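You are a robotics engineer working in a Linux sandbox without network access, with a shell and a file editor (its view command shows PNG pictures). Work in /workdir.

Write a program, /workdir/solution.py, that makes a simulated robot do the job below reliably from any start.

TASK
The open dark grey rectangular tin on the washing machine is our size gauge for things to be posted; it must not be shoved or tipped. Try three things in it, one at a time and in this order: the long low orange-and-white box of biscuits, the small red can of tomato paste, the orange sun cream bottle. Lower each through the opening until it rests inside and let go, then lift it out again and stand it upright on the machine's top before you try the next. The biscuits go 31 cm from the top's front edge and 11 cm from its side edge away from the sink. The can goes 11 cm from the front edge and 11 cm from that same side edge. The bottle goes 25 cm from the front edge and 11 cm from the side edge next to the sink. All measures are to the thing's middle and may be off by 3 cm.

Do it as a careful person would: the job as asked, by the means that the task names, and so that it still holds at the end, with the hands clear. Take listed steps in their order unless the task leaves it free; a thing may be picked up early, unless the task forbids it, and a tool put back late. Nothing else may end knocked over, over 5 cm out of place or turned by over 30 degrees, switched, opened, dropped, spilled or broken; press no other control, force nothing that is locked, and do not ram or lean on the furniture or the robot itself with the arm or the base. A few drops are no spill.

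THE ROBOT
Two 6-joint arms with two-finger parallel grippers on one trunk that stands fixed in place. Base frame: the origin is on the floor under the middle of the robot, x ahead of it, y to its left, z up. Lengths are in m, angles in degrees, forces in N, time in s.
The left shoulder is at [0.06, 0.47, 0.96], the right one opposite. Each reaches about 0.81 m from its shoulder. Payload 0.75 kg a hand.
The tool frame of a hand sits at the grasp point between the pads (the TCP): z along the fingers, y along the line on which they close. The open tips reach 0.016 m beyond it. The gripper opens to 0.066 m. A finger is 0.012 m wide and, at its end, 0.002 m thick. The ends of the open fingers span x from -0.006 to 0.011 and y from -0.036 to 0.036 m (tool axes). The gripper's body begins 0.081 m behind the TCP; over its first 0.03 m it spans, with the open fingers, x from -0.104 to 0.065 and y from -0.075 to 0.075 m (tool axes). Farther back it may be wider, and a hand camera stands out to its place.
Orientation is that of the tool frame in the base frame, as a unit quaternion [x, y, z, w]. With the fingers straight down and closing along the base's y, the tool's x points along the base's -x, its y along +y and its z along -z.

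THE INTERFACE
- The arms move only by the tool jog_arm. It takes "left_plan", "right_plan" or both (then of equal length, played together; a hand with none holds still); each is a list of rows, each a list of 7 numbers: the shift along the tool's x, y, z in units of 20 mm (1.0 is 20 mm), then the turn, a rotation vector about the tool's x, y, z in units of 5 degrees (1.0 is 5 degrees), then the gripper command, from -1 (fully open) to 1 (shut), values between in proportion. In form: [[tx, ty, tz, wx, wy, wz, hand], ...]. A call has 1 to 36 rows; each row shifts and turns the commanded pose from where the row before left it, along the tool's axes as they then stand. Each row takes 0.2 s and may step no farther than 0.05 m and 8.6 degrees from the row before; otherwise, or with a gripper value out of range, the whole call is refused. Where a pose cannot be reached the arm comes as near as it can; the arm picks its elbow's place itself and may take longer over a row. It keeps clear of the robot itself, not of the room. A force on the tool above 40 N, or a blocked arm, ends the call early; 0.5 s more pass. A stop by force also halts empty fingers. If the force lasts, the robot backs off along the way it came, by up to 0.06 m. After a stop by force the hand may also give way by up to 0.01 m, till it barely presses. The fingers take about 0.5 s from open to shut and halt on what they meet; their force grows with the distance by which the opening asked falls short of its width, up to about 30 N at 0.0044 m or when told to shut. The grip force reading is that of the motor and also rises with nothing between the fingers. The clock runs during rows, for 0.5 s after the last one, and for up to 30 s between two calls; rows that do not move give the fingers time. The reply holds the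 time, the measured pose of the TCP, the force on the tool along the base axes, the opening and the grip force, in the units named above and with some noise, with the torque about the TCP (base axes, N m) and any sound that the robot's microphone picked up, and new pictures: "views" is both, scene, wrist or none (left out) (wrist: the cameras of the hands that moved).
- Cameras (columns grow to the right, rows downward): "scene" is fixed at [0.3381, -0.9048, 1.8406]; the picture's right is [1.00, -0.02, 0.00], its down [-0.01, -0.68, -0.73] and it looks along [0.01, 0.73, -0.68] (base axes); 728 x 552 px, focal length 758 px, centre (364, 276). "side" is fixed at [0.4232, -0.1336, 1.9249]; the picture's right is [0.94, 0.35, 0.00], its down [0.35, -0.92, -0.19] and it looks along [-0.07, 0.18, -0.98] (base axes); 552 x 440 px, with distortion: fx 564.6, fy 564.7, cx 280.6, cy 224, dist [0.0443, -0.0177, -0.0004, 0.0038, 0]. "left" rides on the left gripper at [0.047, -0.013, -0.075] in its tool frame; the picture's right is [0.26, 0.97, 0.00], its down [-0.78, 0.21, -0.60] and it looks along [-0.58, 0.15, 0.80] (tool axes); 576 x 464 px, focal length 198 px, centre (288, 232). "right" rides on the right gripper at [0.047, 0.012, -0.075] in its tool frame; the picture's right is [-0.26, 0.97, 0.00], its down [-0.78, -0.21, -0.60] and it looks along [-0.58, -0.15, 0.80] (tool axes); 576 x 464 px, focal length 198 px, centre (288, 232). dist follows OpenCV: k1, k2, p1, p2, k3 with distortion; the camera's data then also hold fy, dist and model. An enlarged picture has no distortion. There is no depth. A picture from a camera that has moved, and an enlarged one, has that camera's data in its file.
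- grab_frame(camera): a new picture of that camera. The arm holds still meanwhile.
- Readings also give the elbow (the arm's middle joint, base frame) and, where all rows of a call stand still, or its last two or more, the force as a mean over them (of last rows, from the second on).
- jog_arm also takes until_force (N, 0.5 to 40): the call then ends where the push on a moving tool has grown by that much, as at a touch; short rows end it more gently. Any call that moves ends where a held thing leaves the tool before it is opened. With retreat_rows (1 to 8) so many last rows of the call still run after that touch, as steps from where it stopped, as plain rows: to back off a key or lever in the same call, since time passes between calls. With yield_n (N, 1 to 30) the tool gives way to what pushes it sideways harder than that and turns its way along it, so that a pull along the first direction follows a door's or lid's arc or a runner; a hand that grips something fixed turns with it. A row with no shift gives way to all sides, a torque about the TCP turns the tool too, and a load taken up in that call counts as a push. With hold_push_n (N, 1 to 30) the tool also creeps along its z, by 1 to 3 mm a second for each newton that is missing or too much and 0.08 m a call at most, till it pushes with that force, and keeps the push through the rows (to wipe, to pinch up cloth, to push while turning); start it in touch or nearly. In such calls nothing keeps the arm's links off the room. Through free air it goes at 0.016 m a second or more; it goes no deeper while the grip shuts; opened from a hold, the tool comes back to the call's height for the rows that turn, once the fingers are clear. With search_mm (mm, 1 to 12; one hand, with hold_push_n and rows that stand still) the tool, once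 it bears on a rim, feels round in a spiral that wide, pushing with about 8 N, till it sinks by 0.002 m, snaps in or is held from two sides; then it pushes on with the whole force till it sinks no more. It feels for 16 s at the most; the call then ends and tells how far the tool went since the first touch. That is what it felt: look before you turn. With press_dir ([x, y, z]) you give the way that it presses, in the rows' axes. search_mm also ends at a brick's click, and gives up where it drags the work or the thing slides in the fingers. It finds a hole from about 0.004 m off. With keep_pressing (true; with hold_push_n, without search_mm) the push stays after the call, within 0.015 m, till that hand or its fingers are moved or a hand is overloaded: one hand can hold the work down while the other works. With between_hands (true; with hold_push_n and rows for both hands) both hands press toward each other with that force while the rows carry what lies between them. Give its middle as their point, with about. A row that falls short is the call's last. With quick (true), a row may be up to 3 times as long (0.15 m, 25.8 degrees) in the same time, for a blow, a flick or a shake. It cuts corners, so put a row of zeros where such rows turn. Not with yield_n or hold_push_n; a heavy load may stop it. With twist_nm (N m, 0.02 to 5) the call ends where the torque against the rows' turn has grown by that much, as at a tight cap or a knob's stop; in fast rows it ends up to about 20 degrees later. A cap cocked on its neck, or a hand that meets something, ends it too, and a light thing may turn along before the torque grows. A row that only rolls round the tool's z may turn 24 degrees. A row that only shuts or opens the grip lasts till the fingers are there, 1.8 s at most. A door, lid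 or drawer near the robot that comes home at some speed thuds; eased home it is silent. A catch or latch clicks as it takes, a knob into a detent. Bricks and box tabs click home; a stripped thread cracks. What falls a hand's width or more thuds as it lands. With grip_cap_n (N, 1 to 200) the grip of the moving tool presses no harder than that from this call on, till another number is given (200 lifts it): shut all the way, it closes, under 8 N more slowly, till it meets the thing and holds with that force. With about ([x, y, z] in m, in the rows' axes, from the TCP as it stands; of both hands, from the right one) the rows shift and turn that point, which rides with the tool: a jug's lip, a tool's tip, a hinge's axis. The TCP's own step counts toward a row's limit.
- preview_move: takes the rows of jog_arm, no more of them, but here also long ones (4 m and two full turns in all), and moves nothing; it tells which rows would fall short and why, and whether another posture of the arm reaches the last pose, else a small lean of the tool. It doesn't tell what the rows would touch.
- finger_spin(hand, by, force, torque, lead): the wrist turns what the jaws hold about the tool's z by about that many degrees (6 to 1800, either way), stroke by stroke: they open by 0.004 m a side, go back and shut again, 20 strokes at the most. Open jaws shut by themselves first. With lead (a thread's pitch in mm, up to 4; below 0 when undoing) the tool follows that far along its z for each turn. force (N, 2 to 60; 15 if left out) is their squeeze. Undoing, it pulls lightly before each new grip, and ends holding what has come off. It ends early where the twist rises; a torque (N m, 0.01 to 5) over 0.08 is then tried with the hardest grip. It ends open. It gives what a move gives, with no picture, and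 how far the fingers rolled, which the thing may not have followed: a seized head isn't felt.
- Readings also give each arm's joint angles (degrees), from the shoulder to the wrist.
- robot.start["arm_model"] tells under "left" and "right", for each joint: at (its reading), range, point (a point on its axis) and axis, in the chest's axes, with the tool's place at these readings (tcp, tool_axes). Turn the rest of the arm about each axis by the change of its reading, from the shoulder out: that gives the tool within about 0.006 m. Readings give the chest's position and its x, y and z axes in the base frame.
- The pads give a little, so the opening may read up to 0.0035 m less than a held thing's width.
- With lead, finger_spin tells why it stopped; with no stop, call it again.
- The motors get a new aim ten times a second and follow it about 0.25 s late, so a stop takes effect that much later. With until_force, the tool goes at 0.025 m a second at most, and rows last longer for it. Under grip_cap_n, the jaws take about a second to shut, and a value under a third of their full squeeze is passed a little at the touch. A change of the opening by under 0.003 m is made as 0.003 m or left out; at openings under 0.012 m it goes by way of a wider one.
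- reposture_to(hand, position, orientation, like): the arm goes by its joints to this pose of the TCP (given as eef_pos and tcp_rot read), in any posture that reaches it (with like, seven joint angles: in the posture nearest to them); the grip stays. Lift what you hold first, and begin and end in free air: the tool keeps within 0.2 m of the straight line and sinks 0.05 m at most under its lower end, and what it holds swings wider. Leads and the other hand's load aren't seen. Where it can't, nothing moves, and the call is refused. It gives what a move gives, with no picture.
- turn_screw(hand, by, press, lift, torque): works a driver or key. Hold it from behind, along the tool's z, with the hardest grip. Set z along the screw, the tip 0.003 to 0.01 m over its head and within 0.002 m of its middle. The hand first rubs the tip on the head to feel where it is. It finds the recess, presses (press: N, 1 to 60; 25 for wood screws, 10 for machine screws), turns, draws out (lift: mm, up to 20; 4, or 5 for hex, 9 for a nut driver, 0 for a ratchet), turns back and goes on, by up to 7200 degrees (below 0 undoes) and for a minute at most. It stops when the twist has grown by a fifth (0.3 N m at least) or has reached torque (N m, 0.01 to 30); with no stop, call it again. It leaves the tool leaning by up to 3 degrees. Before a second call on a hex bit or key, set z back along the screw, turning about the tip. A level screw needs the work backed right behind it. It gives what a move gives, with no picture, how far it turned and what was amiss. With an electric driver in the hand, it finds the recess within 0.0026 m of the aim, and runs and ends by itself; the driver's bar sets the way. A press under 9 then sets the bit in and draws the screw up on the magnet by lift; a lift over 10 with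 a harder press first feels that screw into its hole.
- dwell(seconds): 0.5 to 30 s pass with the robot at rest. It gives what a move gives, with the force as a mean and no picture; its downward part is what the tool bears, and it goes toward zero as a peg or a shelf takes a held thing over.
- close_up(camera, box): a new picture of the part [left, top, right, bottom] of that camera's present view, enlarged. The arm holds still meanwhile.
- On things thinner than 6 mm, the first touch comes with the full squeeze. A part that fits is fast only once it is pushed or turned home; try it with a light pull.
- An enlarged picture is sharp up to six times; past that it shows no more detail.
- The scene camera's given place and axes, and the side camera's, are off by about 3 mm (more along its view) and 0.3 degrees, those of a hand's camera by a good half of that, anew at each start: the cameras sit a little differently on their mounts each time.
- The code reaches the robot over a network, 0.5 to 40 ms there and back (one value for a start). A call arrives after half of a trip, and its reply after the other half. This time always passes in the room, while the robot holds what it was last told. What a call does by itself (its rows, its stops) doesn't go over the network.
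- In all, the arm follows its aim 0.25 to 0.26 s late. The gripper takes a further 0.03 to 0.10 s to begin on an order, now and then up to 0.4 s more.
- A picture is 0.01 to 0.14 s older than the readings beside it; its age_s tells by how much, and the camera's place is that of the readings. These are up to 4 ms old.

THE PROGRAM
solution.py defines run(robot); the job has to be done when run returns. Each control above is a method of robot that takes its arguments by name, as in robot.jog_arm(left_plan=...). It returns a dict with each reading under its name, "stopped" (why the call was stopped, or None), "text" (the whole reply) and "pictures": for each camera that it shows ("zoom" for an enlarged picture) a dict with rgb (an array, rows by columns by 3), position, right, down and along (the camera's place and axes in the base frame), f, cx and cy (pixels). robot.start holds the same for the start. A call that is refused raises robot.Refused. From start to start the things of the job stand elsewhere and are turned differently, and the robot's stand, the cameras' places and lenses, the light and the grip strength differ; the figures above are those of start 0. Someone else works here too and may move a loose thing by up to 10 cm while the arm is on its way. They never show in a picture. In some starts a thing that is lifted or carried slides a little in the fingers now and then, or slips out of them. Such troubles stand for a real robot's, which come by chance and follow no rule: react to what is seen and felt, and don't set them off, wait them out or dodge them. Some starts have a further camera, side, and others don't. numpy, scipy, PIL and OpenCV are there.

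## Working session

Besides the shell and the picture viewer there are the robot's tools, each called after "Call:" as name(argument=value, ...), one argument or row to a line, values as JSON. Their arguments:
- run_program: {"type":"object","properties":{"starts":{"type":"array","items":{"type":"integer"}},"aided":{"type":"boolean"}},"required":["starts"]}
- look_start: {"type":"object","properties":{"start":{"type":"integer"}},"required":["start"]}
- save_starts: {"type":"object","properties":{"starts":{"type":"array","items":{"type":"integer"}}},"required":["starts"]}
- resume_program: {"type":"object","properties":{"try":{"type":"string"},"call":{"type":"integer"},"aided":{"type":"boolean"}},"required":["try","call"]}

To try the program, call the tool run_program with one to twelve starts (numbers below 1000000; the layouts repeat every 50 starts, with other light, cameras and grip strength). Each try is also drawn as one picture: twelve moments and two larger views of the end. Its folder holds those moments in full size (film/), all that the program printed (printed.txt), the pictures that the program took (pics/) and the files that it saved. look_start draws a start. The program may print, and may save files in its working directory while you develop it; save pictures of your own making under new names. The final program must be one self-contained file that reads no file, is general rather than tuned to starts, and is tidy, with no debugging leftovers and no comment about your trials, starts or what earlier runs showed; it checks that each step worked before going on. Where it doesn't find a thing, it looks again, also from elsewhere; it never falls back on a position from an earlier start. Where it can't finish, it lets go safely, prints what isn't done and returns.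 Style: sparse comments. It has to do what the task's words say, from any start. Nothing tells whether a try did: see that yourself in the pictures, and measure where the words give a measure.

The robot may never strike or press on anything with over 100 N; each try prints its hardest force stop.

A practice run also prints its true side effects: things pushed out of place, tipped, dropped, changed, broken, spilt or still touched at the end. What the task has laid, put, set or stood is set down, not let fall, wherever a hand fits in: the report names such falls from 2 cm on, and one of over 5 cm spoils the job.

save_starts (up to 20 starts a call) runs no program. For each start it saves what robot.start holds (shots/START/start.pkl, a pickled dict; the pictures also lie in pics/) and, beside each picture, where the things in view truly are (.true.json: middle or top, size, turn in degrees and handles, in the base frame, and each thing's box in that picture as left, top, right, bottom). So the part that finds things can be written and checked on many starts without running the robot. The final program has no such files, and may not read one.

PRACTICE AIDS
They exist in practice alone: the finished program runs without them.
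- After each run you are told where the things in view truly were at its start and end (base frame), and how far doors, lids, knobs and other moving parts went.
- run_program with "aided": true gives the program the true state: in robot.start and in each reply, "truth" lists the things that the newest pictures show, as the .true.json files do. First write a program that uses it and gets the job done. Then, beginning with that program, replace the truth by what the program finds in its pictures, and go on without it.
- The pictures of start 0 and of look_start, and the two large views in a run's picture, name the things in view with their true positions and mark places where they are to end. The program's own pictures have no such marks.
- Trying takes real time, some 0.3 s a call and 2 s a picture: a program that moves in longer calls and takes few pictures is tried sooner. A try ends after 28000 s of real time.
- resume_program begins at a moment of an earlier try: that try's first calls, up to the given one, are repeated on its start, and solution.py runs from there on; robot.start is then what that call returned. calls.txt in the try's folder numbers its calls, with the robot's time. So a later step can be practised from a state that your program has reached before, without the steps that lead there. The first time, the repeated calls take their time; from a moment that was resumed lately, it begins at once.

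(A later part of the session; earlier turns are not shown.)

```bash
cd /workdir && ./mk.sh && cat mk.sh && wc -l src/*.py tail.py && cat src/a_head.py src/b2_kin.py src/b_shapes.py
```

```text
ok
#!/bin/bash
cd /workdir; cat src/*.py tail.py > solution.py; python3 -m py_compile solution.py && echo ok
  107 src/a_head.py
   45 src/b2_kin.py
  108 src/b_shapes.py
  104 src/c_vision.py
  254 src/d_world.py
  126 src/e_find.py
  226 src/f_plan.py
  193 src/g_arm.py
  264 src/h_job.py
   85 tail.py
 1512 total
"""Try the biscuits, the can and the bottle in the gauge tin, then stand each at its place on the washing machine."""
import contextlib
import copy
import itertools

import cv2
import numpy as np
from scipy.spatial.transform import Rotation

TOP_Z, TOP_DEPTH, TOP_WIDTH = 0.82, 0.487, 0.58
TIN_HALF, TIN_HEIGHT, TIN_WALL, TIN_FLOOR = np.array([0.085, 0.06]), 0.1, 0.003, 0.004
HALF = {  # half sizes; every thing's frame is at its middle
    "tin": np.r_[TIN_HALF, TIN_HEIGHT / 2],
    "biscuits": np.array([0.07, 0.025, 0.0375]),
    "can": np.array([0.027, 0.027, 0.035]),
    "bottle": np.array([0.023, 0.023, 0.075]),
    "cocoa": np.array([0.04, 0.02, 0.0575]),
}
GOALS = {  # in the order of the job; x and y from the middle of the top, whose side at +y is away from the sink
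    "biscuits": (0.31 - TOP_DEPTH / 2, TOP_WIDTH / 2 - 0.11),
    "can": (0.11 - TOP_DEPTH / 2, TOP_WIDTH / 2 - 0.11),
    "bottle": (0.25 - TOP_DEPTH / 2, 0.11 - TOP_WIDTH / 2),
}
ROUND = ("can", "bottle")
HANDS = ("left", "right")
OPEN = 0.066
UP = np.array([0.0, 0.0, 1.0])
DEG = np.pi / 180


# ---------------------------------------------------------------- geometry

def turn(vectors):
    return Rotation.from_rotvec(np.reshape(vectors, (-1, 3))).as_matrix().reshape(np.shape(vectors) + (3,))


def turn_vector(matrix):
    return Rotation.from_matrix(matrix).as_rotvec()


def frame(position=(0, 0, 0), axes=np.eye(3)):
    position, axes = np.asarray(position, float), np.asarray(axes, float)
    out = np.zeros(np.broadcast_shapes(position.shape[:-1], axes.shape[:-2]) + (4, 4))
    out[..., :3, :3], out[..., :3, 3], out[..., 3, 3] = axes, position, 1
    return out


def inverse(pose):
    axes = np.swapaxes(pose[..., :3, :3], -1, -2)
    return frame(-(axes @ pose[..., :3, 3:])[..., 0], axes)


def apply(pose, points):
    return points @ np.swapaxes(pose[..., :3, :3], -1, -2) + pose[..., None, :3, 3]


def carried(poses, point):
    return (poses[..., :3, :3] @ point[..., None])[..., 0] + poses[..., :3, 3]


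def nudge(pose, change):
    return frame(pose[:3, 3] + change[:3], turn(change[3:]) @ pose[:3, :3])


def gap(goal, pose):
    """The shift and the turn, in base axes, that take pose to goal."""
    return np.r_[goal[:3, 3] - pose[:3, 3], turn_vector(goal[:3, :3] @ pose[:3, :3].T)]


def unit(vectors):
    return vectors / np.maximum(np.linalg.norm(vectors, axis=-1, keepdims=True), 1e-12)


def ramp(value, low, high):
    return np.clip((value - low) / (high - low), 0, 1)


def grid(*axes):
    return np.stack(np.meshgrid(*axes, indexing="ij"), -1).reshape(-1, len(axes))


def rectangle(half_x, half_y, z, radius=0.0):
    angles = np.linspace(0, np.pi / 2, 4) if radius else np.zeros(1)
    return [(sx * (half_x - radius) + radius * np.cos(a + k * np.pi / 2),
             sy * (half_y - radius) + radius * np.sin(a + k * np.pi / 2), z)
            for k, (sx, sy) in enumerate(((1, 1), (-1, 1), (-1, -1), (1, -1))) for a in angles]


def circle(radius, z):
    return [(radius * np.cos(a), radius * np.sin(a), z) for a in np.arange(20) * np.pi / 10]


def read_pose(reply, hand):
    return frame(reply[hand + "_eef_pos"], Rotation.from_quat(reply[hand + "_tcp_rot"]).as_matrix())


def other_hand(hand):
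    return HANDS[hand == HANDS[0]]


def headings(angles):
    return turn(np.asarray(angles, float)[..., None] * UP)


BALL = unit(grid((-1, 0, 1), (-1, 0, 1), (-1, 0, 1)).astype(float))


# ---------------------------------------------------------------- arm geometry

TOOL = np.array([[0.0, 0, 1], [0, 1, 0], [-1, 0, 0]])


class Linkage:
    """One arm. Its angles: bearing, rise of the upper arm, elbow bend, forearm roll, wrist bend, wrist roll."""

    def __init__(self, model, chest):
        points = np.array(model["point"], float)
        self.shoulder = points[1] + chest
        self.upper, self.fore, self.hand = (np.linalg.norm(a - b) for a, b in (
            (points[3], points[1]), (points[5], points[3]), (np.array(model["tcp"]), points[5])))

    def stretch(self, pose):
        return np.linalg.norm(pose[..., :3, 3] - self.hand * pose[..., :3, 2] - self.shoulder, axis=-1)

    def span(self, bend):
        return np.sqrt(self.upper ** 2 + self.fore ** 2 + 2 * self.upper * self.fore * np.cos(bend))

    def angles(self, pose):
        x, y, z = np.moveaxis(pose[..., :3, 3] - self.hand * pose[..., :3, 2] - self.shoulder, -1, 0)
        cosine = (x * x + y * y + z * z - self.upper ** 2 - self.fore ** 2) / (2 * self.upper * self.fore)
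        bend = np.arccos(np.clip(cosine, -1, 1))
        bearing = np.arctan2(y, x)
        rise = np.arctan2(z, np.hypot(x, y)) + np.arctan2(self.fore * np.sin(bend), self.upper + self.fore * np.cos(bend))
        forearm = Rotation.from_euler("ZY", np.stack([bearing, bend - rise], -1).reshape(-1, 2)).as_matrix()
        m = np.swapaxes(forearm, 1, 2).reshape(pose.shape[:-2] + (3, 3)) @ pose[..., :3, :3] @ TOOL.T
        return np.stack([bearing, rise, bend, np.arctan2(m[..., 1, 0], -m[..., 2, 0]),
                         np.arccos(np.clip(m[..., 0, 0], -1, 1)), np.arctan2(m[..., 0, 1], m[..., 0, 2])], -1)

    def chain(self, angles):
        """The tool's pose, and each joint's axis and place."""
        axes, place, joints = np.eye(3), self.shoulder, []
        for angle, axis, length in zip(angles, np.eye(3)[[2, 1, 1, 0, 1, 0]] * [[1], [-1], [1], [1], [1], [1]],
                                       (0, self.upper, 0, self.fore, 0, self.hand)):
            joints.append((axes @ axis, place))
            axes = axes @ turn(axis * angle)
            place = place + length * axes[:, 0]
        return frame(place, axes @ TOOL), np.array(joints)

    def pose(self, angles):
        return self.chain(angles)[0]


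# ---------------------------------------------------------------- shapes

UNCLEAR, HIDDEN, PLAIN, LIGHT, DARK, BROWN, ORANGE, RED = range(-2, 6)


class Solid:
    """A convex solid made of stacked rings. Its faces have a paint when seen squarely and one when seen aslant."""

    def __init__(self, rings, paint, step=0.004, aslant=None):
        rings = np.array(rings, float)
        levels, n = rings.shape[:2]

        def side(level, j):
            return 0 if level < 0 else 1 if level == levels - 1 else 2 + level * n + j % n

        faces = [rings[0], rings[-1]] + [rings[[i, i, i + 1, i + 1], [j, (j + 1) % n, (j + 1) % n, j]]
                                         for i in range(levels - 1) for j in range(n)]
        centres = np.array([face.mean(0) for face in faces])
        normals = unit(np.array([np.cross(face, np.roll(face, -1, 0)).sum(0) for face in faces]))
        self.normals = normals * np.sign(((centres - rings.mean((0, 1))) * normals).sum(1))[:, None]
        self.offsets = (self.normals * centres).sum(1)
        self.paint, self.aslant = (
            np.array([rule(*face) if callable(rule) else rule for face in zip(centres, self.normals)])
            for rule in (paint, paint if aslant is None else aslant))
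        edges = [(rings[i, j], rings[i, (j + 1) % n], side(i - 1, j), side(i, j))
                 for i in range(levels) for j in range(n)]
        edges += [(rings[i, j], rings[i + 1, j], side(i, j - 1), side(i, j))
                  for i in range(levels - 1) for j in range(n)]
        rows = []
        for start, end, a, b in edges:
            length = np.linalg.norm(end - start)
            count = max(1, round(length / step))
            rows += [np.r_[start + (end - start) * (k + 0.5) / count, unit(end - start), length / count, a, b]
                     for k in range(count)]
        rows = np.array(rows)
        self.points, self.tangents, self.lengths = rows[:, :3], rows[:, 3:6], rows[:, 6]
        self.sides, self.centres = rows[:, 7:].astype(int), centres

    def outline(self, eyes, stride):
        """For each eye, the edge points that show, with the face that marks the edge and its paint."""
        facing = (unit(eyes[:, None] - self.centres) * self.normals).sum(-1)
        paint = np.where(facing > 0, np.where(facing > 0.32, self.paint, self.aslant), HIDDEN)
        rank = paint[:, self.sides[::stride]]
        eye, point = np.nonzero((rank[..., 0] != rank[..., 1]) & (rank.min(-1) > UNCLEAR))
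        rank = rank[eye, point]
        return eye, point * stride, self.sides[point * stride, rank.argmax(1)], rank.max(1)

    def cast(self, eye, points, margin):
        """The part of the way from eye to each point after which the solid is met."""
        room = self.offsets + margin - self.normals @ eye
        speed = (points - eye) @ self.normals.T
        reach = room / np.where(np.abs(speed) < 1e-12, 1e-12, speed)
        enter = np.where(speed < 0, reach, -np.inf).max(1)
        leave = np.where(speed >= 0, reach, np.inf).min(1)
        return np.where((enter < leave) & (leave > 0), enter, np.inf)


def block(low, high):
    return np.array(list(itertools.product(*zip(low, high))), float)


def cuboid(half, paint, shift=(0, 0, 0)):
    return Solid(np.array([rectangle(half[0], half[1], z) for z in (-half[2], half[2])]) + shift, paint)


SOLIDS = {
    "top": [Solid([rectangle(TOP_DEPTH / 2 - inset, TOP_WIDTH / 2 - inset, z, 0.013 - inset)
                   for inset, z in ((0.003, -0.022), (0, -0.016), (0, -0.008), (0.0025, -0.0025), (0.008, 0))],
                  LIGHT, step=0.012)],
    "tin": [Solid([rectangle(*(TIN_HALF - inset), z, 0.008 - inset)
                   for inset, z in ((0.001, -0.05), (0, -0.048), (0, 0.049), (0.001, 0.05))], DARK,
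                  aslant=lambda centre, normal: UNCLEAR if np.abs(normal[:2]).max() > 0.99 else DARK)],
    "biscuits": [cuboid(HALF["biscuits"] - 0.0002, lambda centre, normal: PLAIN if abs(normal[1]) > 0.5 else ORANGE)],
    "can": [Solid([circle(*ring) for ring in ((0.0264, -0.035), (0.0266, 0.0165), (0.0267, 0.03), (0.0274, 0.035))],
                  lambda centre, normal: RED if 0.02 < centre[2] < 0.03 else PLAIN, aslant=PLAIN)],
    "bottle": [Solid([circle(*ring) for ring in ((0.021, -0.075), (0.023, -0.072), (0.023, 0.036), (0.0205, 0.044),
                                                 (0.0152, 0.0505))], ORANGE),
               Solid([circle(0.015, z) for z in (0.0505, 0.075)], PLAIN)],
    "cocoa": [Solid([rectangle(*HALF["cocoa"] * (1, 1, k)) for k in (-1, 0, 1)],
                    lambda centre, normal: PLAIN if abs(normal[1]) > 0.5 and centre[2] < 0 else BROWN)],
}
TIN_WALLS = [cuboid(np.where(along, TIN_WALL / 2, HALF["tin"]), DARK, along * sign * (HALF["tin"] - TIN_WALL / 2))
             for along in np.eye(3)[:2] for sign in (1, -1)]

# A finger's sections: z, least and greatest x, and how far its two faces lie beyond half the opening.
FINGER = np.array([(16, -3.5, 8.5, 0, 2), (-11, -14, 13, 3.5, 14.5), (-32, -22, 18, 6.5, 24.5),
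                   (-40, -25, 26, 7.5, 26.5), (-48, -28, 28, 8, 27.5), (-56, -22, 24, 8, 27.5),
                   (-72, -20, 20, 8, 27.5)]) / 1000
HAND_BLOCKS = np.array([((-20, -76, -97), (20, 76, -72)), ((-36, -35, -97), (33, 35, -86)),
                        ((-36, -30, -200), (24, 30, -97)), ((-113, -27, -137), (-36, 27, -94))]) / 1000
HAND_CAMERA = {"left": np.array([(20, -24, -92), (66, -2, -69)]) / 1000,
               "right": np.array([(20, 2, -92), (66, 24, -69)]) / 1000}


def finger_rings(width, side):
    return np.array([[(x, side * (width / 2 + y), z) for x, y in ((x0, y0), (x1, y0), (x1, y1), (x0, y1))]
                     for z, x0, x1, y0, y1 in FINGER])


def finger_parts(width):
    return [rings[k:k + 2].reshape(-1, 3) for rings in (finger_rings(width, 1), finger_rings(width, -1))
            for k in range(len(FINGER) - 1)]


def hand_parts(hand, width):
    return finger_parts(width) + [block(*limits) for limits in (*HAND_BLOCKS, HAND_CAMERA[hand])]
```

```bash
cd /workdir && cat src/c_vision.py src/d_world.py
```

```text
# ---------------------------------------------------------------- pictures

# For each paint: the colour channel, its sign, and ramps for the step across an edge and for the level inside.
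CUES = np.array([(0, 0, -2, -1, -2, -1), (0, 1, 0.03, 0.25, -0.9, -0.5), (0, -1, 0.1, 0.6, 0.5, 1.0),
                 (0, -1, 0.1, 0.6, 0.3, 0.7), (1, 1, 0.05, 0.16, 0.14, 0.24), (2, 1, 0.08, 0.25, 0.15, 0.3)])


def channels(rgb):
    total = rgb.sum(-1) + 0.06
    return np.stack([np.log(total / 3), (rgb[..., 0] - rgb[..., 2]) / total, (rgb[..., 0] - rgb[..., 1]) / total], -1)


def edge_cue(paint, inside, outside):
    """How well the colours on the two sides of a point suit an edge of that paint, from 0 to 1."""
    channel, sign, *limits = np.moveaxis(CUES[paint], -1, 0)
    pick = np.broadcast_to(channel.astype(int)[..., None], inside.shape[:-1] + (1,))
    level, beyond = (sign * np.take_along_axis(side, pick, -1)[..., 0] for side in (inside, outside))
    return ramp(level - beyond, *limits[:2]) * ramp(level, *limits[2:])


class View:
    """A white-balanced picture with its camera's data."""

    def __init__(self, camera, picture):
        self.camera, self.f = camera, float(picture["f"])
        self.eye = camera + " eye" if camera in HANDS else camera
        self.centre = np.array([picture["cx"], picture["cy"]]) - 0.5
        axes = np.column_stack([picture[key] for key in ("right", "down", "along")])
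        self.given = frame(picture["position"], Rotation.from_matrix(axes).as_matrix())
        rgb = np.asarray(picture["rgb"], np.float32)
        if picture.get("dist") is not None:
            lens = np.array([[self.f, 0, self.centre[0]], [0, picture.get("fy", self.f), self.centre[1]], [0, 0, 1]])
            square = lens.copy()
            square[1, 1] = self.f
            rgb = cv2.undistort(rgb, lens, np.asarray(picture["dist"], float), None, square)
        pixels = rgb[::4, ::4].reshape(-1, 3)
        darkest = pixels.min(1)
        low, high = np.percentile(darkest, (85, 97))
        white = np.maximum(pixels[(darkest >= low) & (darkest <= high)].mean(0), 1)
        self.rgb = cv2.GaussianBlur(rgb / white, (0, 0), 0.7)
        self.size = np.array(rgb.shape[1::-1])
        self.free = np.ones(rgb.shape[:2], np.uint8)

    def project(self, local):
        return self.centre + self.f * local[..., :2] / np.maximum(local[..., 2:], 1e-3)

    def sample(self, image, uv, mode=cv2.INTER_LINEAR):
        uv = np.clip(uv, -9, 9999).astype(np.float32)
        return cv2.remap(image, uv[..., 0], uv[..., 1], mode)

    def pixel(self, image, uv):
        column, row = np.clip(np.rint(uv), 0, self.size - 1).astype(int).T
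        return image[row, column]

    def cover(self, parts, border):
        """Marks the pixels behind convex parts, given in camera axes, as of no use."""
        for part in parts:
            if part[:, 2].min() > 0.005:
                hull = cv2.convexHull(np.clip(self.project(part), -9999, 9999).astype(np.int32))
                cv2.fillConvexPoly(self.free, hull, 0)
                cv2.polylines(self.free, [hull], True, 0, 2 * border)

    def edges_across(self, uv, normals, paint, reach, free):
        """For each point, the few best edges along its normal: offsets in pixels and strengths."""
        span = int(np.ceil(reach.max())) + 4
        steps = np.arange(-span, span + 1.0)
        line = uv[:, None] + steps[:, None] * normals[:, None]
        aside = 1.2 * normals[:, None, ::-1] * (1, -1)
        colours = sum(self.sample(self.rgb, line + k * aside) for k in (-1, 0, 1)) / 3
        seen = self.sample(free, line, cv2.INTER_NEAREST) > 0
        slope = np.linalg.norm(colours[:, 4:-2] - colours[:, 2:-4], axis=-1)
        before, peak, after = slope[:, :-2], slope[:, 1:-1], slope[:, 2:]
        levels, count = channels(colours), peak.shape[1]
        strength = np.maximum(*(edge_cue(paint[:, None], levels[:, 4 - k:][:, :count], levels[:, 4 + k:][:, :count])
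                                for k in (2, 4))) * ramp(peak, 0.008, 0.04)
        plain = paint == PLAIN
        strength[plain] *= 0.7 * ramp(peak[plain], 0.015, 0.1)
        strength *= (peak > before) & (peak >= after) & seen[:, :-8] & seen[:, 4:-4] & seen[:, 8:]
        strength *= np.abs(steps[4:-4]) <= reach[:, None]
        strength *= np.sqrt(peak / np.maximum(cv2.dilate(peak * (strength > 0.2), np.ones((1, 9))), peak + 1e-6))
        offsets = steps[4:-4] + 0.5 * (after - before) / np.maximum(2 * peak - before - after, 1e-6)
        best = np.argsort(-strength, 1)[:, :4]
        return np.take_along_axis(offsets, best, 1), np.take_along_axis(strength, best, 1)


def outline_in(view, solid, poses, stride=1):
    """The marked edges of a solid that stands at each of the poses, which are in camera axes."""
    which, index, face, paint = solid.outline(inverse(poses)[:, :3, 3], stride)
    axes, origin = poses[which, :3, :3], poses[which, :3, 3]
    points, tangents, inward = (np.einsum("nij,nj->ni", axes, vectors) for vectors in (
        solid.points[index], solid.tangents[index], solid.centres[face] - solid.points[index]))
    points += origin
    plane = np.cross(points, tangents)
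    plane *= -np.sign((plane * inward).sum(1))[:, None]
    uv = view.project(points)
    found = dict(which=which, points=points, uv=uv, normals=unit(plane[:, :2]), paint=paint,
                 length=stride * solid.lengths[index] * np.linalg.norm(plane, axis=1) / np.linalg.norm(points, axis=1))
    return rows_of(found, (points[:, 2] > 0.02) & ((uv > 4) & (uv < view.size - 5)).all(1))


def rows_of(table, keep):
    return {key: column[keep] for key, column in table.items()}


# ---------------------------------------------------------------- the world as far as it is known

BLOCKS = (*SOLIDS, "scene", "side", *(hand + part for hand in HANDS for part in ("", " eye", " joints")))
PART = {name: slice(6 * k, 6 * k + 6) for k, name in enumerate(BLOCKS)}
WORTH = np.array([0.35, 1, 1, 1, 1, 2])  # how much an edge of each paint says about a thing being there


def spread(*sizes):
    """Standard deviations given in mm and degrees."""
    return np.array(sizes, float) * np.repeat([0.001, DEG], 3)


def upright(pose):
    return pose[2, 2] > 0.99


def resting_doubt(name, pose, mm, degrees):
    """The uncertainty of a thing at rest. One that stands upright can only have slid and turned."""
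    if not upright(pose):
        return spread(mm, mm, mm / 3, degrees, degrees, degrees)
    return spread(mm, mm, 0.03, 0.02, 0.02, 0.02 if name in ROUND else degrees)


class World:
    """Poses of things, hands and cameras with their joint uncertainty, refined by fitting edges to pictures."""

    def __init__(self, start):
        self.base, self.holder, self.angles, self.width, self.dropped = {}, {}, {}, {}, set()
        self.x, self.cov = np.zeros(6 * len(BLOCKS)), np.eye(6 * len(BLOCKS)) * 1e-8
        self.links = {hand: Linkage(start["arm_model"][hand], start["chest position"]) for hand in HANDS}
        for hand in HANDS:
            self.put(hand, frame(), spread(4, 4, 3, 0.3, 0.3, 0.3))
            self.take_reading(hand, start)
            # The joints' zero errors are large, but they nearly cancel at the fingertips.
            tool, joints = self.links[hand].chain(self.angles[hand])
            shifts = np.cross(joints[:, 0], tool[:3, 3] - joints[:, 1]).T
            info = np.diag((np.array([2, 1.5, 2, 5, 2, 4]) * DEG) ** -2) + shifts.T @ shifts / 0.008 ** 2
            self.cov[PART[hand + " joints"], PART[hand + " joints"]] = np.linalg.inv(info)

    def copy(self):
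        twin = copy.copy(self)
        twin.base, twin.holder, twin.x, twin.cov = dict(self.base), dict(self.holder), self.x.copy(), self.cov.copy()
        return twin

    def adopt(self, twin):
        self.base, self.holder, self.x, self.cov = twin.base, twin.holder, twin.x, twin.cov

    def take_reading(self, hand, reply):
        self.angles[hand] = self.links[hand].angles(read_pose(reply, hand))
        self.width[hand] = reply[hand + "_grip_width"]

    def put(self, name, pose, doubt, holder=None):
        part = PART[name]
        self.base[name], self.holder[name] = pose, holder
        self.x[part] = self.cov[part, :] = self.cov[:, part] = 0
        self.cov[part, part] = np.diag(doubt ** 2)

    def forget(self, name):
        self.base.pop(name, None)
        self.holder[name] = None

    def attach(self, name, hand):
        """Takes a thing as held from now on; the closing fingers have drawn it to their middle."""
        local = inverse(self.pose(hand)) @ self.pose(name)
        local[1, 3] -= (local[:3, 3] + local[:3, 2] * (local[:3, 2] @ (PAD - local[:3, 3])))[1]
        self.put(name, local, spread(2.5, 1.5, 2.5, 3, 3, 3), hand)
        self.dropped.discard(name)

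    def detach(self, name):
        pose = self.pose(name)
        pose = resting(self, name, pose[:3, 3], headings(np.arctan2(pose[1, 0], pose[0, 0])))
        self.put(name, pose, resting_doubt(name, pose, 3, 3))

    def loosen(self, name, doubt):
        self.cov[PART[name], PART[name]] += np.diag(doubt ** 2)

    def chain(self, hand):
        return self.links[hand].chain(self.angles[hand] + self.x[PART[hand + " joints"]])

    def pose(self, name):
        own = nudge(self.chain(name)[0] if name in HANDS else self.base[name], self.x[PART[name]])
        return self.pose(self.holder[name]) @ own if self.holder[name] else own

    def as_read(self, hand, pose):
        """What the readings tell when the hand truly is at pose."""
        link = self.links[hand]
        return link.pose(link.angles(nudge(pose, -self.x[PART[hand]])) - self.x[PART[hand + " joints"]])

    def twists(self, name):
        """How a body's shift (at the base origin) and turn follow from the state."""
        holder = self.holder[name]
        out = self.twists(holder) if holder else np.zeros((6, len(self.x)))
        axes = self.pose(holder)[:3, :3] if holder else np.eye(3)
        lever = np.cross(self.pose(name)[:3, 3], axes.T).T
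        out[:, PART[name]] = np.block([[axes, lever], [np.zeros((3, 3)), axes]])
        if name in HANDS:
            joints = self.chain(name)[1]
            out[:, PART[name + " joints"]] = np.c_[np.cross(joints[:, 1], joints[:, 0]), joints[:, 0]].T
        return out

    def unsure(self, hand):
        turns = self.twists(hand)[3:]
        return np.trace(turns @ self.cov @ turns.T) > (2 * DEG) ** 2

    def things(self):
        return [name for name in SOLIDS if name in self.base]

    def view(self, camera, picture, reply):
        """Takes in a picture and masks the robot's own parts in it."""
        view = View(camera, picture)
        if view.eye not in self.base and camera in HANDS:
            mount = inverse(read_pose(reply, camera)) @ view.given
            self.put(view.eye, mount, spread(1.5, 1.5, 1.5, 0.2, 0.2, 0.2), camera)
        elif view.eye not in self.base:
            self.put(view.eye, view.given, spread(3.5, 3.5, 3.5, 0.35, 0.35, 0.35))
        back = inverse(self.pose(view.eye))
        for hand in HANDS:
            parts = finger_parts(self.width[hand]) if hand == camera else hand_parts(hand, self.width[hand])
            parts = [apply(self.pose(hand), part) for part in parts]
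            if hand != camera:
                tool, joints = self.chain(hand)
                spine = (joints[0, 1] - 0.13 * UP, *joints[[0, 2, 4], 1], tool[:3, 3] - 0.14 * tool[:3, 2])
                parts += [np.r_[a + BALL * radius, b + BALL * radius]
                          for a, b, radius in zip(spine, spine[1:], (0.085, 0.065, 0.055, 0.048))]
            view.cover([apply(back, part) for part in parts], 5)
        return view

    def cast(self, camera, points, owner=None, solid=None):
        """The part of the way from the camera to each point that no other thing hides."""
        out = np.full(len(points), np.inf)
        for name in self.things():
            if name == "top" or name == owner == "tin":
                continue
            back = inverse(self.pose(name))
            eye, local = (back @ camera)[:3, 3], apply(back, points)
            near = np.linalg.norm(np.cross(unit(local - eye), eye), axis=1) < np.linalg.norm(HALF[name]) + 0.003
            for other in TIN_WALLS if name == "tin" else SOLIDS[name]:
                if other is not solid and near.any():
                    met = other.cast(eye, local[near], -0.001 if name == owner else 0.0015)
                    out[near] = np.minimum(out[near], met)
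        return out

    def measure(self, view, width):
        """Edge points of all known things in a view, with candidates for where the picture has them."""
        camera, tables = self.pose(view.eye), []
        bodies = [(name, solid) for name in self.things() for solid in SOLIDS[name]]
        if view.camera in HANDS:
            bodies += [(view.camera, Solid(finger_rings(self.width[view.camera], side)[:3], DARK)) for side in (1, -1)]
        for name, solid in bodies:
            local = inverse(camera) @ self.pose(name)
            m = outline_in(view, solid, local[None])
            free = np.ones_like(view.free) if name in HANDS else view.free
            keep = (view.pixel(free, m["uv"]) > 0) & (self.cast(camera, apply(camera, m["points"]), name, solid) >= 1)
            if name in HANDS:
                keep &= apply(inverse(local), m["points"])[:, 2] > FINGER[2, 0] + 0.002
            if not keep.any():
                continue
            m = rows_of(m, keep)
            depth = m["points"][:, 2:]
            slope = np.c_[m["normals"], -(m["normals"] * m["points"][:, :2] / depth).sum(1)] * view.f / depth
            slope = slope @ camera[:3, :3].T
            m["jacobian"] = (np.c_[slope, np.cross(apply(camera, m["points"]), slope)]
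                             @ (self.twists(name) - self.twists(view.eye)))
            m["doubt"] = np.sqrt(((m["jacobian"] @ self.cov) * m["jacobian"]).sum(1))
            m["noise"] = np.hypot(0.5, np.linalg.norm(slope, axis=1) * (0.0012 if name == "top" else 0.0005))
            reach = np.clip(3 * width * m["doubt"] + 3 * m["noise"] + 2, 4, 60)
            m["offsets"], m["strength"] = view.edges_across(m["uv"], m["normals"], m["paint"], reach, free)
            m["share"] = m["length"] / (0.15 if name == "top" else 0.04) * ramp(view.f / depth[:, 0], 150, 700)
            m["name"], m["camera"] = np.repeat(name, keep.sum()), np.repeat(view.camera, keep.sum())
            tables.append(m)
        return tables

    def fit(self, views, guess=None):
        """Refines the state. Tells, for each thing and camera, how much outline showed and what part of it matched."""
        prior, stiffness = self.x.copy(), np.linalg.inv(self.cov)
        stages = (1, 0.7, 0.5, 0.35), (0.35, 0.25, 0.18, 0.12, 0.08), (0.08, 0.04, 0, 0)
        if guess is not None:
            self.x, stages = guess.copy(), stages[1:]
        for widths in stages:
            tables = [table for view in views for table in self.measure(view, widths[0])]
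            if not tables:
                self.x = prior
                return {}
            m = {key: np.concatenate([table[key] for table in tables]) for key in tables[0]}
            step = np.zeros_like(prior)
            for width in np.repeat(widths, 3):
                sigma = np.hypot(width * m["doubt"], 1.5 * m["noise"])
                misses = m["offsets"] - (m["jacobian"] @ step)[:, None]
                like = m["strength"] * np.exp(-0.5 * (misses / sigma[:, None]) ** 2)
                like /= like.sum(1, keepdims=True) + 0.15
                weight = m["share"] / (m["noise"] ** 2 + (0.3 * width * m["doubt"]) ** 2)
                info = stiffness + (m["jacobian"].T * weight * like.sum(1)) @ m["jacobian"]
                pull = m["jacobian"].T @ (weight * (like * m["offsets"]).sum(1)) - stiffness @ (self.x - prior)
                step = np.linalg.solve(info, pull)
            self.x += step
        self.cov = np.linalg.inv(info)
        self.last = dict(m, like=like, step=step)  # DEV
        shown, matched = m["share"] * WORTH[m["paint"]] + 1e-9, np.minimum(like.sum(1) / 0.8, 1)
        groups = {name: m["name"] == name for name in self.things()}
        groups.update({view.eye: (m["camera"] == view.camera) & (m["name"] != view.camera) for view in views})
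        return {name: (shown @ rows, np.average(matched, weights=shown * rows))
                for name, rows in groups.items() if rows.any()}

    def refit(self, view):
        """The state that suits a hand's picture best, out of fits begun from many places."""
        random, results = np.random.default_rng(0), []
        for draw in range(14):
            trial = self.copy()
            guess = self.x + np.linalg.cholesky(self.cov) @ random.normal(size=len(self.x)) if draw else None
            shown, matched = trial.fit([view], guess).get(view.eye, (0, 0))
            surprise = (trial.x - self.x) @ np.linalg.solve(self.cov, trial.x - self.x)
            results.append((shown * (matched - 0.5) - 0.05 * surprise, trial.x))
        return max(results, key=lambda result: result[0])[1]

    def scores(self, name, poses, view, slack):
        """Rough evidence in one view for the thing standing at each pose, give or take slack."""
        camera, levels = self.pose(view.eye), channels(view.rgb)
        pixels = grid(*(np.arange(1, n, 3) for n in view.size))
        rays = np.c_[(pixels - view.centre) / view.f, np.ones(len(pixels))]
        depth = self.cast(camera, apply(camera, rays)).reshape(len(range(1, view.size[0], 3)), -1).T
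        depth = cv2.resize(np.minimum(depth, 9), tuple(view.size.tolist()), interpolation=cv2.INTER_NEAREST) * view.free
        total = np.zeros(len(poses))
        for solid, first in itertools.product(SOLIDS[name], range(0, len(poses), 4000)):
            m = outline_in(view, solid, inverse(camera) @ poses[first:first + 4000], 3)
            m = rows_of(m, view.pixel(depth, m["uv"]) > m["points"][:, 2])
            scale = view.f / m["points"][:, 2]
            across = m["normals"] * np.maximum(slack * scale, 2)[:, None]
            inside, outside = view.pixel(levels, m["uv"] - across), view.pixel(levels, m["uv"] + across)
            cue = edge_cue(m["paint"], inside, outside)
            cue *= np.where(m["paint"] == PLAIN, ramp(np.abs(inside - outside)[:, 0], 0.03, 0.25), 1)
            weight = m["length"] * WORTH[m["paint"]] * ramp(scale, 150, 700)
            total += np.bincount(m["which"] + first, weight * (cue - 0.3), len(poses))
        return total

    def search(self, name, poses, views, slack):
        """The best supported of the poses, refined: a world with the thing in it, and the thing's support."""
        if not len(poses):
            return self, (0, 0)
        total = sum(self.scores(name, poses, view, slack) for view in views)
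        best, support = self, (0, 0)
        for _ in range(4):
            pose = poses[total.argmax()]
            if total.max() <= 0:
                break
            total[np.abs(poses - pose).max(1) @ [2, 2, 2, 50] < 1] = 0
            trial = self.copy()
            doubt = spread(10, 10, 0.3, 0.03, 0.03, 2) if name == "top" else resting_doubt(name, pose, 6, 5)
            trial.put(name, pose, doubt)
            shown, matched = trial.fit(views).get(name, (0, 0))
            if shown * (matched - 0.4) > support[0] * (support[1] - 0.4):
                best, support = trial, (shown, matched)
        return best, support
```

```bash
cd /workdir && cat src/e_find.py src/f_plan.py
```

```text
# ---------------------------------------------------------------- finding things

GOOD_MATCH = {"tin": 0.7, "biscuits": 0.7, "can": 0.5, "bottle": 0.6, "cocoa": 0.45}


def distance_to(name, local):
    """Signed distance from points, in a thing's own axes, to that thing taken as solid."""
    half = HALF[name].astype(local.dtype)
    x, y, z = np.moveaxis(np.abs(local), -1, 0)
    sides = (np.hypot(x, y) - half[0], z - half[2]) if name in ROUND else (x - half[0], y - half[1], z - half[2])
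    return np.sqrt(sum(np.maximum(side, 0) ** 2 for side in sides)) + np.minimum(np.maximum.reduce(sides), 0)


def over_tin(world, places):
    if "tin" not in world.base:
        return np.zeros(np.shape(places)[:-1], bool)
    tin = world.pose("tin")
    return (np.abs((places - tin[:3, 3]) @ tin[:3, :2]) < TIN_HALF).all(-1)


def half_height(name, axes):
    sizes = np.abs(axes[..., 2, :]) * HALF[name]
    return np.hypot(sizes[..., 0], sizes[..., 1]) + sizes[..., 2] if name in ROUND else sizes.sum(-1)


def resting(world, name, places, axes):
    """Poses of a thing with these axes that rests on the top, or on the tin's floor, at these places."""
    poses = frame(places, axes)
    floor = TOP_Z + TIN_FLOOR * (name != "tin" and over_tin(world, poses[..., :3, 3]))
    poses[..., 2, 3] = floor + half_height(name, axes)
    return poses


def find_top(world, views):
    x, y, heading = grid(np.arange(0.38, 0.75, 0.014), np.arange(-0.25, 0.36, 0.014), np.arange(-3, 4) * 3 * DEG).T
    return world.search("top", frame(np.c_[x, y, np.full(len(x), TOP_Z)], headings(heading)), views, 0.014)


def free_spots(world, name, pitch, near):
    """Places on the top, or on the part of it near a point, where a thing's middle could be."""
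    spots = grid(np.arange(-TOP_DEPTH / 2, TOP_DEPTH / 2, pitch), np.arange(-TOP_WIDTH / 2, TOP_WIDTH / 2, pitch), [0])
    spots = apply(world.pose("top"), spots)
    if near is not None:
        spots = spots[np.linalg.norm((spots - near)[:, :2], axis=1) < 0.125]
    for other in world.things():
        if other != "top" and not world.holder[other]:
            away = distance_to(other, apply(inverse(world.pose(other)), spots + 0.02 * UP))
            spots = spots[(away > 0.6 * HALF[name].min()) | ((away < -0.015) & (other == "tin" and name != "cocoa"))]
    return spots[:, None]


def find_standing(world, name, views, near):
    pitch = 0.006 if name == "can" else 0.008 if name in ROUND else 0.011
    axes = headings([0] if name in ROUND else np.arange(0, 180, 10) * DEG)
    poses = resting(world, name, free_spots(world, name, pitch, near), axes[None]).reshape(-1, 4, 4)
    return world.search(name, poses, views, 0.7 * pitch)


def find_fallen(world, name, views, near):
    """Searches for a thing that lies on the top or in the tin, or leans on the tin's wall."""
    spots, found = free_spots(world, name, 0.01, near), []
    for tip in np.arange(90, 10, -12) * DEG:
        for axis in np.eye(3)[:1 if name in ROUND else 2]:
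            axes = headings(np.arange(0, 360, 12) * DEG) @ turn(axis * tip)
            poses = resting(world, name, spots, axes[None]).reshape(-1, 4, 4)
            room = clearance(world, poses, thing_cloud(name), name, over_tin(world, poses[:, :3, 3]))
            found.append(poses[(room > -0.01) & ((room < 0.012) | (tip > 89 * DEG))])
        spots = spots[over_tin(world, spots[:, 0])]
    return world.search(name, np.concatenate(found), views, 0.007)


def evidence(support):
    return support[0] * (support[1] - 0.4)


def relock(world, views):
    """Fits the world to the views, taking more pains where a hand's camera may be far from where it is thought."""
    before, wrist = world.copy(), views[-1]
    support = world.fit(views)
    if wrist.camera in HANDS and (before.unsure(wrist.camera) or support.get(wrist.eye, (0, 1))[1] < 0.6):
        before.loosen(wrist.camera, spread(2, 2, 2, 0.7, 0.7, 0.7))
        guess = before.refit(wrist)
        world.adopt(before)
        support = world.fit(views, guess)
    return support


def update(world, views):
    """Fits the world to new pictures, and searches for what has moved or is missing."""
    if "top" not in world.base:
        found, (shown, matched) = find_top(world, views)
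        if shown < 4 or matched < 0.62:
            return {}
        world.adopt(found)
    before = world.copy()
    support = relock(world, views)
    for name in HALF:
        shown, matched = support.get(name, (0, 0))
        known, held = name in world.base, world.holder.get(name)
        if known and (shown < 2.5 or matched > GOOD_MATCH[name]):
            continue
        trial, found = before.copy(), world.copy()
        if held:
            trial.loosen(name, spread(10, 2, 10, 5, 15, 5))
            better = trial.copy().fit(views).get(name, (0, 0))
        else:
            trial.forget(name)
            found.forget(name)
            near = world.pose(name)[:3, 3] if known else None
            results = [find_standing(found, name, views, near)]
            if name in world.dropped or (known and name in GOALS and max(matched, results[0][1][1]) < 0.45):
                results.append(find_fallen(found, name, views, near))
            found, better = max(results, key=lambda result: evidence(result[1]))
        if better[0] > 2.5 and better[1] > 0.5 and evidence(better) > 1.2 * evidence((shown, matched)) + 0.3:
            if not held:
                trial.put(name, found.pose(name), resting_doubt(name, found.pose(name), 5, 3))
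        elif held or not known or matched > 0.3:
            continue
        elif name in GOALS:
            world.dropped.add(name)
        before = trial
        world.adopt(before.copy())
        support = relock(world, views)
    return support


# ---------------------------------------------------------------- planning

REACH = 0.594  # from the shoulder to the wrist, with the hand just above the top
DOWN = np.diag([-1.0, 1, -1])
PAD = np.array([0.0025, 0, 0.01])  # where the fingers touch, in tool axes
PLAY = 0.008  # how much wider than a thing the fingers stand around it
RIM = TOP_Z + TIN_HEIGHT
GRIP_LEVELS = {"biscuits": (0.015, 0.0245), "can": (0.012, 0.022), "bottle": (0.008, 0.026)}  # above the middle
ANGLE_LIMITS = np.array([(-110, 13, 0, -110, 28, -130), (110, 120, 145, 110, 116, 130)]) * DEG


def thickness(name):
    return 2 * HALF[name][1]


def padded(points, radius):
    return np.c_[points, np.full(len(points), radius)]


def hand_cloud(hand, width):
    """Points on the gripper, each with a radius."""
    parts = [padded(Solid(finger_rings(width, side)[[0, 1, 2, 4]], PLAIN, 0.008).points, 0) for side in (1, -1)]
    for low, high in (*HAND_BLOCKS, HAND_CAMERA[hand]):
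        points = grid(*(np.linspace(a, b, 2 + int((b - a) / 0.028)) for a, b in zip(low, high)))
        parts.append(padded(points[((points == low) | (points == high)).any(1)], 0.006))
    return np.concatenate(parts)


def thing_cloud(name):
    x, y, z = HALF[name]
    return padded(np.concatenate([circle(x, level)[::2] if name in ROUND else rectangle(x, y, level)
                                  for level in np.linspace(-z, z, 5)]
                                 + ([] if name in ROUND else [grid(np.linspace(-x, x, 9), (-y, y), [-z])])), 0)


def clearance(world, poses, cloud, skip, inside=False):
    """For each pose of a cloud, its distance from the things; inside tells that it goes down into the tin."""
    points, radii = cloud[:, :3].astype(np.float32), cloud[:, 3].astype(np.float32)
    span = np.linalg.norm(points, axis=1).max() + 0.04
    least = np.full(len(poses), 0.1)
    for name in set(world.things()) - {"top", skip}:
        local = (inverse(world.pose(name)) @ poses).astype(np.float32)
        near = distance_to(name, local[:, :3, 3]) < span
        local = apply(local[near], points)
        away = distance_to(name, local)
        if name == "tin" and np.any(inside):
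            wall = (TIN_HALF - TIN_WALL - np.abs(local[..., :2])).min(-1)
            above = local[..., 2] - TIN_HEIGHT / 2
            within = np.hypot(np.maximum(wall, 0), np.maximum(above, 0)) + np.minimum(np.maximum(wall, above), 0)
            away = np.where(np.broadcast_to(inside, near.shape)[near, None], within, away)
        least[near] = np.minimum(least[near], (away - radii).min(1))
    return least


def room_clearance(world, poses, cloud):
    """The same for the machine's top, the wall behind it and the sink unit beside it."""
    x, y, z = np.moveaxis(apply(inverse(world.pose("top")) @ poses, cloud[:, :3]), -1, 0)
    sink = np.maximum(y + TOP_WIDTH / 2 + 0.02, np.minimum(z - 0.13, np.maximum(y + 0.42, -0.1 - x)))
    return (np.minimum.reduce([z, TOP_DEPTH / 2 + 0.05 - x, sink]) - cloud[:, 3]).min(1)


def crowding(distance):
    return 24 * np.exp(-np.maximum(distance, -0.02) / 0.004) + 3 * np.exp(-distance / 0.015)


def leaned(link, tools, pivot, reach, least=0.0):
    """Tool poses leaned about a point in the hand to bring the wrist to a reach, and the angles of their lean."""
    centre = carried(tools, pivot)
    wrist, home = carried(tools, -link.hand * UP) - centre, link.shoulder - centre
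    a, b = np.linalg.norm(wrist, axis=-1), np.linalg.norm(home, axis=-1)
    allowed = np.arccos(np.clip((a * a + b * b - reach ** 2) / (2 * a * b), -1, 1))
    lean = np.maximum(np.arccos(np.clip((wrist * home).sum(-1) / (a * b), -1, 1)) - allowed, least)
    return frame(centre, turn(unit(np.cross(wrist, home)) * lean[..., None])) @ frame(-centre) @ tools, lean


def raised(link, tools, pivot, heights):
    """Tool poses lifted straight up, leaning where they must to stay in reach."""
    tools = frame(np.asarray(heights)[..., None] * UP) @ tools
    return leaned(link, tools, pivot, REACH + 0.03 * np.minimum(tools[..., 2, 3] - 0.89, 0.18))


def foot(name, poses):
    """The point under the middle of a thing, level with its lowest part."""
    return poses[..., :3, 3] - half_height(name, poses[..., :3, :3])[..., None] * UP


def strain(link, name, poses, grasps, tilt):
    """The cost, for the arm alone, of holding a thing at these poses and of lifting it from there."""
    tools, pivot = poses @ grasps, carried(inverse(poses @ grasps), foot(name, poses))
    cost = 0.5 * ramp(link.stretch(tools), 0.54, REACH) ** 2
    for height, easy in ((0, tilt), (0.125, 11)):
        lifted, lean = raised(link, tools, pivot, height)
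        angles = link.angles(lifted)
        beyond = np.maximum(np.maximum(ANGLE_LIMITS[0] - angles, angles - ANGLE_LIMITS[1]), 0)
        cost += (lean / (easy * DEG)) ** 2 + ((beyond / (2 * DEG)) ** 2).sum(-1) + 0.1 * angles[:, 5] ** 2
    return cost


def tightness(world, hand, name, poses, grasps, inside):
    """The least clearance met in taking or leaving a thing at these poses."""
    link, tools = world.links[hand], poses @ grasps
    pivot = carried(inverse(tools), foot(name, poses))
    wide, shut = hand_cloud(hand, thickness(name) + PLAY), hand_cloud(hand, thickness(name))
    own = apply(grasps, wide[wide[:, 3] > 0, :3])
    least = [room_clearance(world, tools, wide), distance_to(name, own).min(1) - 0.004]
    for height, cloud in ((0, wide), (0.035, shut), (0.07, None), (0.1, None)):
        lifted = raised(link, tools, pivot, height)[0]
        least.append(clearance(world, lifted @ inverse(grasps), thing_cloud(name), name, inside))
        if cloud is not None:
            least.append(clearance(world, lifted, cloud, name, inside))
    return np.minimum.reduce(least)


def evolve(cost, low, high, rounds=9):
    """The cheapest parameters found between the bounds. cost may skip rows that it knows to exceed a limit."""
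    random = np.random.default_rng(0)
    pool, costs, limit = np.zeros((0, len(low))), np.zeros(0), 60
    fresh = random.uniform(low, high, (3000, len(low)))
    for step in range(rounds):
        pool, costs = np.r_[pool, fresh], np.r_[costs, cost(fresh, limit)]
        best = np.argsort(costs)[:60 - 5 * step]
        pool, costs, limit = pool[best], costs[best], costs[best[-1]]
        parents = pool[random.integers(len(pool), size=600)]
        change = random.normal(size=parents.shape) * (random.random(parents.shape) < 0.4)
        fresh = np.clip(parents + change * (high - low) * 0.25 * 0.72 ** step, low, high)
    return pool[0], costs[0]


class Target:
    """A region of the top or of the tin's floor where a thing may be stood."""

    def __init__(self, kind, name):
        self.kind, self.name, self.anchor = kind, name, "tin" if kind == "tin" else "top"
        self.centre = np.array(GOALS[name]) if kind == "goal" else np.zeros(2)
        self.half = {"tin": TIN_HALF - HALF[name][:2], "goal": np.full(2, 0.018),
                     "halfway": np.array([TOP_DEPTH, TOP_WIDTH]) / 2 - HALF[name][0] - 0.03}[kind]

    def poses(self, world, spots):
        """Upright poses from rows of x, y and heading."""
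        anchor, heading = world.pose(self.anchor), spots[..., 2]
        if self.kind == "tin" and self.name not in ROUND:
            heading = np.round(heading / np.pi) * np.pi
        places = carried(anchor, (self.centre + spots[..., :2]) @ np.eye(2, 3))
        return resting(world, self.name, places, anchor[:3, :3] @ headings(heading))

    def cost(self, world, hand, spots, poses):
        if self.kind != "halfway":
            return (np.linalg.norm(spots[:, :2], axis=1) / (0.008 if self.kind == "goal" else 0.03)) ** 2
        way = (poses[:, :3, 3] - world.links[other_hand(hand)].shoulder)[:, :2]
        askew = 0 if self.name in ROUND else 3 * (unit(way) * poses[:, :2, 1]).sum(1) ** 2
        return (np.maximum(np.linalg.norm(way, axis=1) - 0.5, 0) / 0.06) ** 2 + askew


class Move:
    """One hand taking a thing from where it is to a target: the grasp, the spot and what they cost."""

    def __init__(self, world, hand, target):
        self.hand, self.name, self.target = hand, target.name, target
        along = 0 if self.name in ROUND else 0.03
        low = np.r_[-target.half, -np.pi, -np.pi, -10 * DEG, -10 * DEG, -along, GRIP_LEVELS[self.name][0]]
        high = np.r_[target.half, np.pi, np.pi, 10 * DEG, 62 * DEG, along, GRIP_LEVELS[self.name][1]]
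        best, self.cost = evolve(lambda rows, limit: self.rate(world, rows, limit), low, high)
        self.best = best  # DEV
        self.grasp, self.spot = self.grasps(best[None])[0], self.spots(best[None])[0]

    def grasps(self, rows):
        """Tool poses in the thing's axes."""
        heading, roll, pitch, along, level = rows[:, 3:].T
        if self.name not in ROUND:
            heading = np.round(heading / np.pi) * np.pi
        axes = Rotation.from_euler("ZXY", np.c_[heading, roll, -pitch]).as_matrix() @ DOWN
        return frame(np.c_[along, 0 * along, level] - axes @ PAD, axes)

    def spots(self, rows):
        return rows[:, :3] - rows[:, 3:4] * UP * (self.name in ROUND)

    def rate(self, world, rows, limit):
        roll, pitch, along, level = rows[:, 4:].T
        cost = ((roll / (4 * DEG)) ** 2 + (pitch / (30 * DEG)) ** 2 + (along / 0.012) ** 2
                + (1 if self.name == "bottle" else 6) * ramp(level, *GRIP_LEVELS[self.name]) ** 2)
        squared = self.grasps(rows * (np.arange(8) != 4))  # the closing fingers take out the roll
        return self.rate_ends(world, self.spots(rows), squared, self.grasps(rows), cost, limit)

    def rate_ends(self, world, spots, held, taken, cost, limit):
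        places, now = self.target.poses(world, spots), world.pose(self.name)
        ends = [(places, held, 3, self.target.kind == "tin")]
        if taken is not None:
            ends.append((np.broadcast_to(now, places.shape), taken, 1, over_tin(world, now[:3, 3])))
        cost = cost + self.target.cost(world, self.hand, spots, places)
        cost += sum(strain(world.links[self.hand], self.name, *end[:3]) for end in ends)
        hopeful = np.argsort(cost // 8, kind="stable")[:300]
        hopeful = hopeful[cost[hopeful] < limit]
        extra = np.full(len(cost), 1e4)
        extra[hopeful] = sum(crowding(tightness(world, self.hand, self.name, poses[hopeful], grasps[hopeful], inside))
                             for poses, grasps, _, inside in ends)
        return cost + extra

    def adapt(self, world, freedom):
        """Chooses the spot anew, within some freedom, for the way the thing lies in the hand."""
        self.grasp = inverse(world.pose(self.name)) @ world.pose(self.hand)
        high = np.r_[self.target.half, np.inf]
        self.spot, self.cost = evolve(lambda spots, limit: self.rate_ends(
            world, spots, np.broadcast_to(self.grasp, (len(spots), 4, 4)), None, 0, limit),
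            np.maximum(self.spot - freedom, -high), np.minimum(self.spot + freedom, high), 6)

    def place(self, world):
        return self.target.poses(world, self.spot)


def plan_move(world, target, detour_cost):
    """The next move toward a target: straight there, or halfway for the other hand to go on."""
    best = min((Move(world, hand, target) for hand in HANDS), key=lambda move: move.cost)
    total = best.cost
    for hand in HANDS:
        if total < detour_cost + 8:
            break
        first = Move(world, hand, Target("halfway", target.name))
        if first.cost + detour_cost < total:
            later = world.copy()
            later.put(target.name, first.place(world), np.ones(6))
            both = first.cost + detour_cost + Move(later, other_hand(hand), target).cost
            if both < total:
                best, total = first, both
    return best
```

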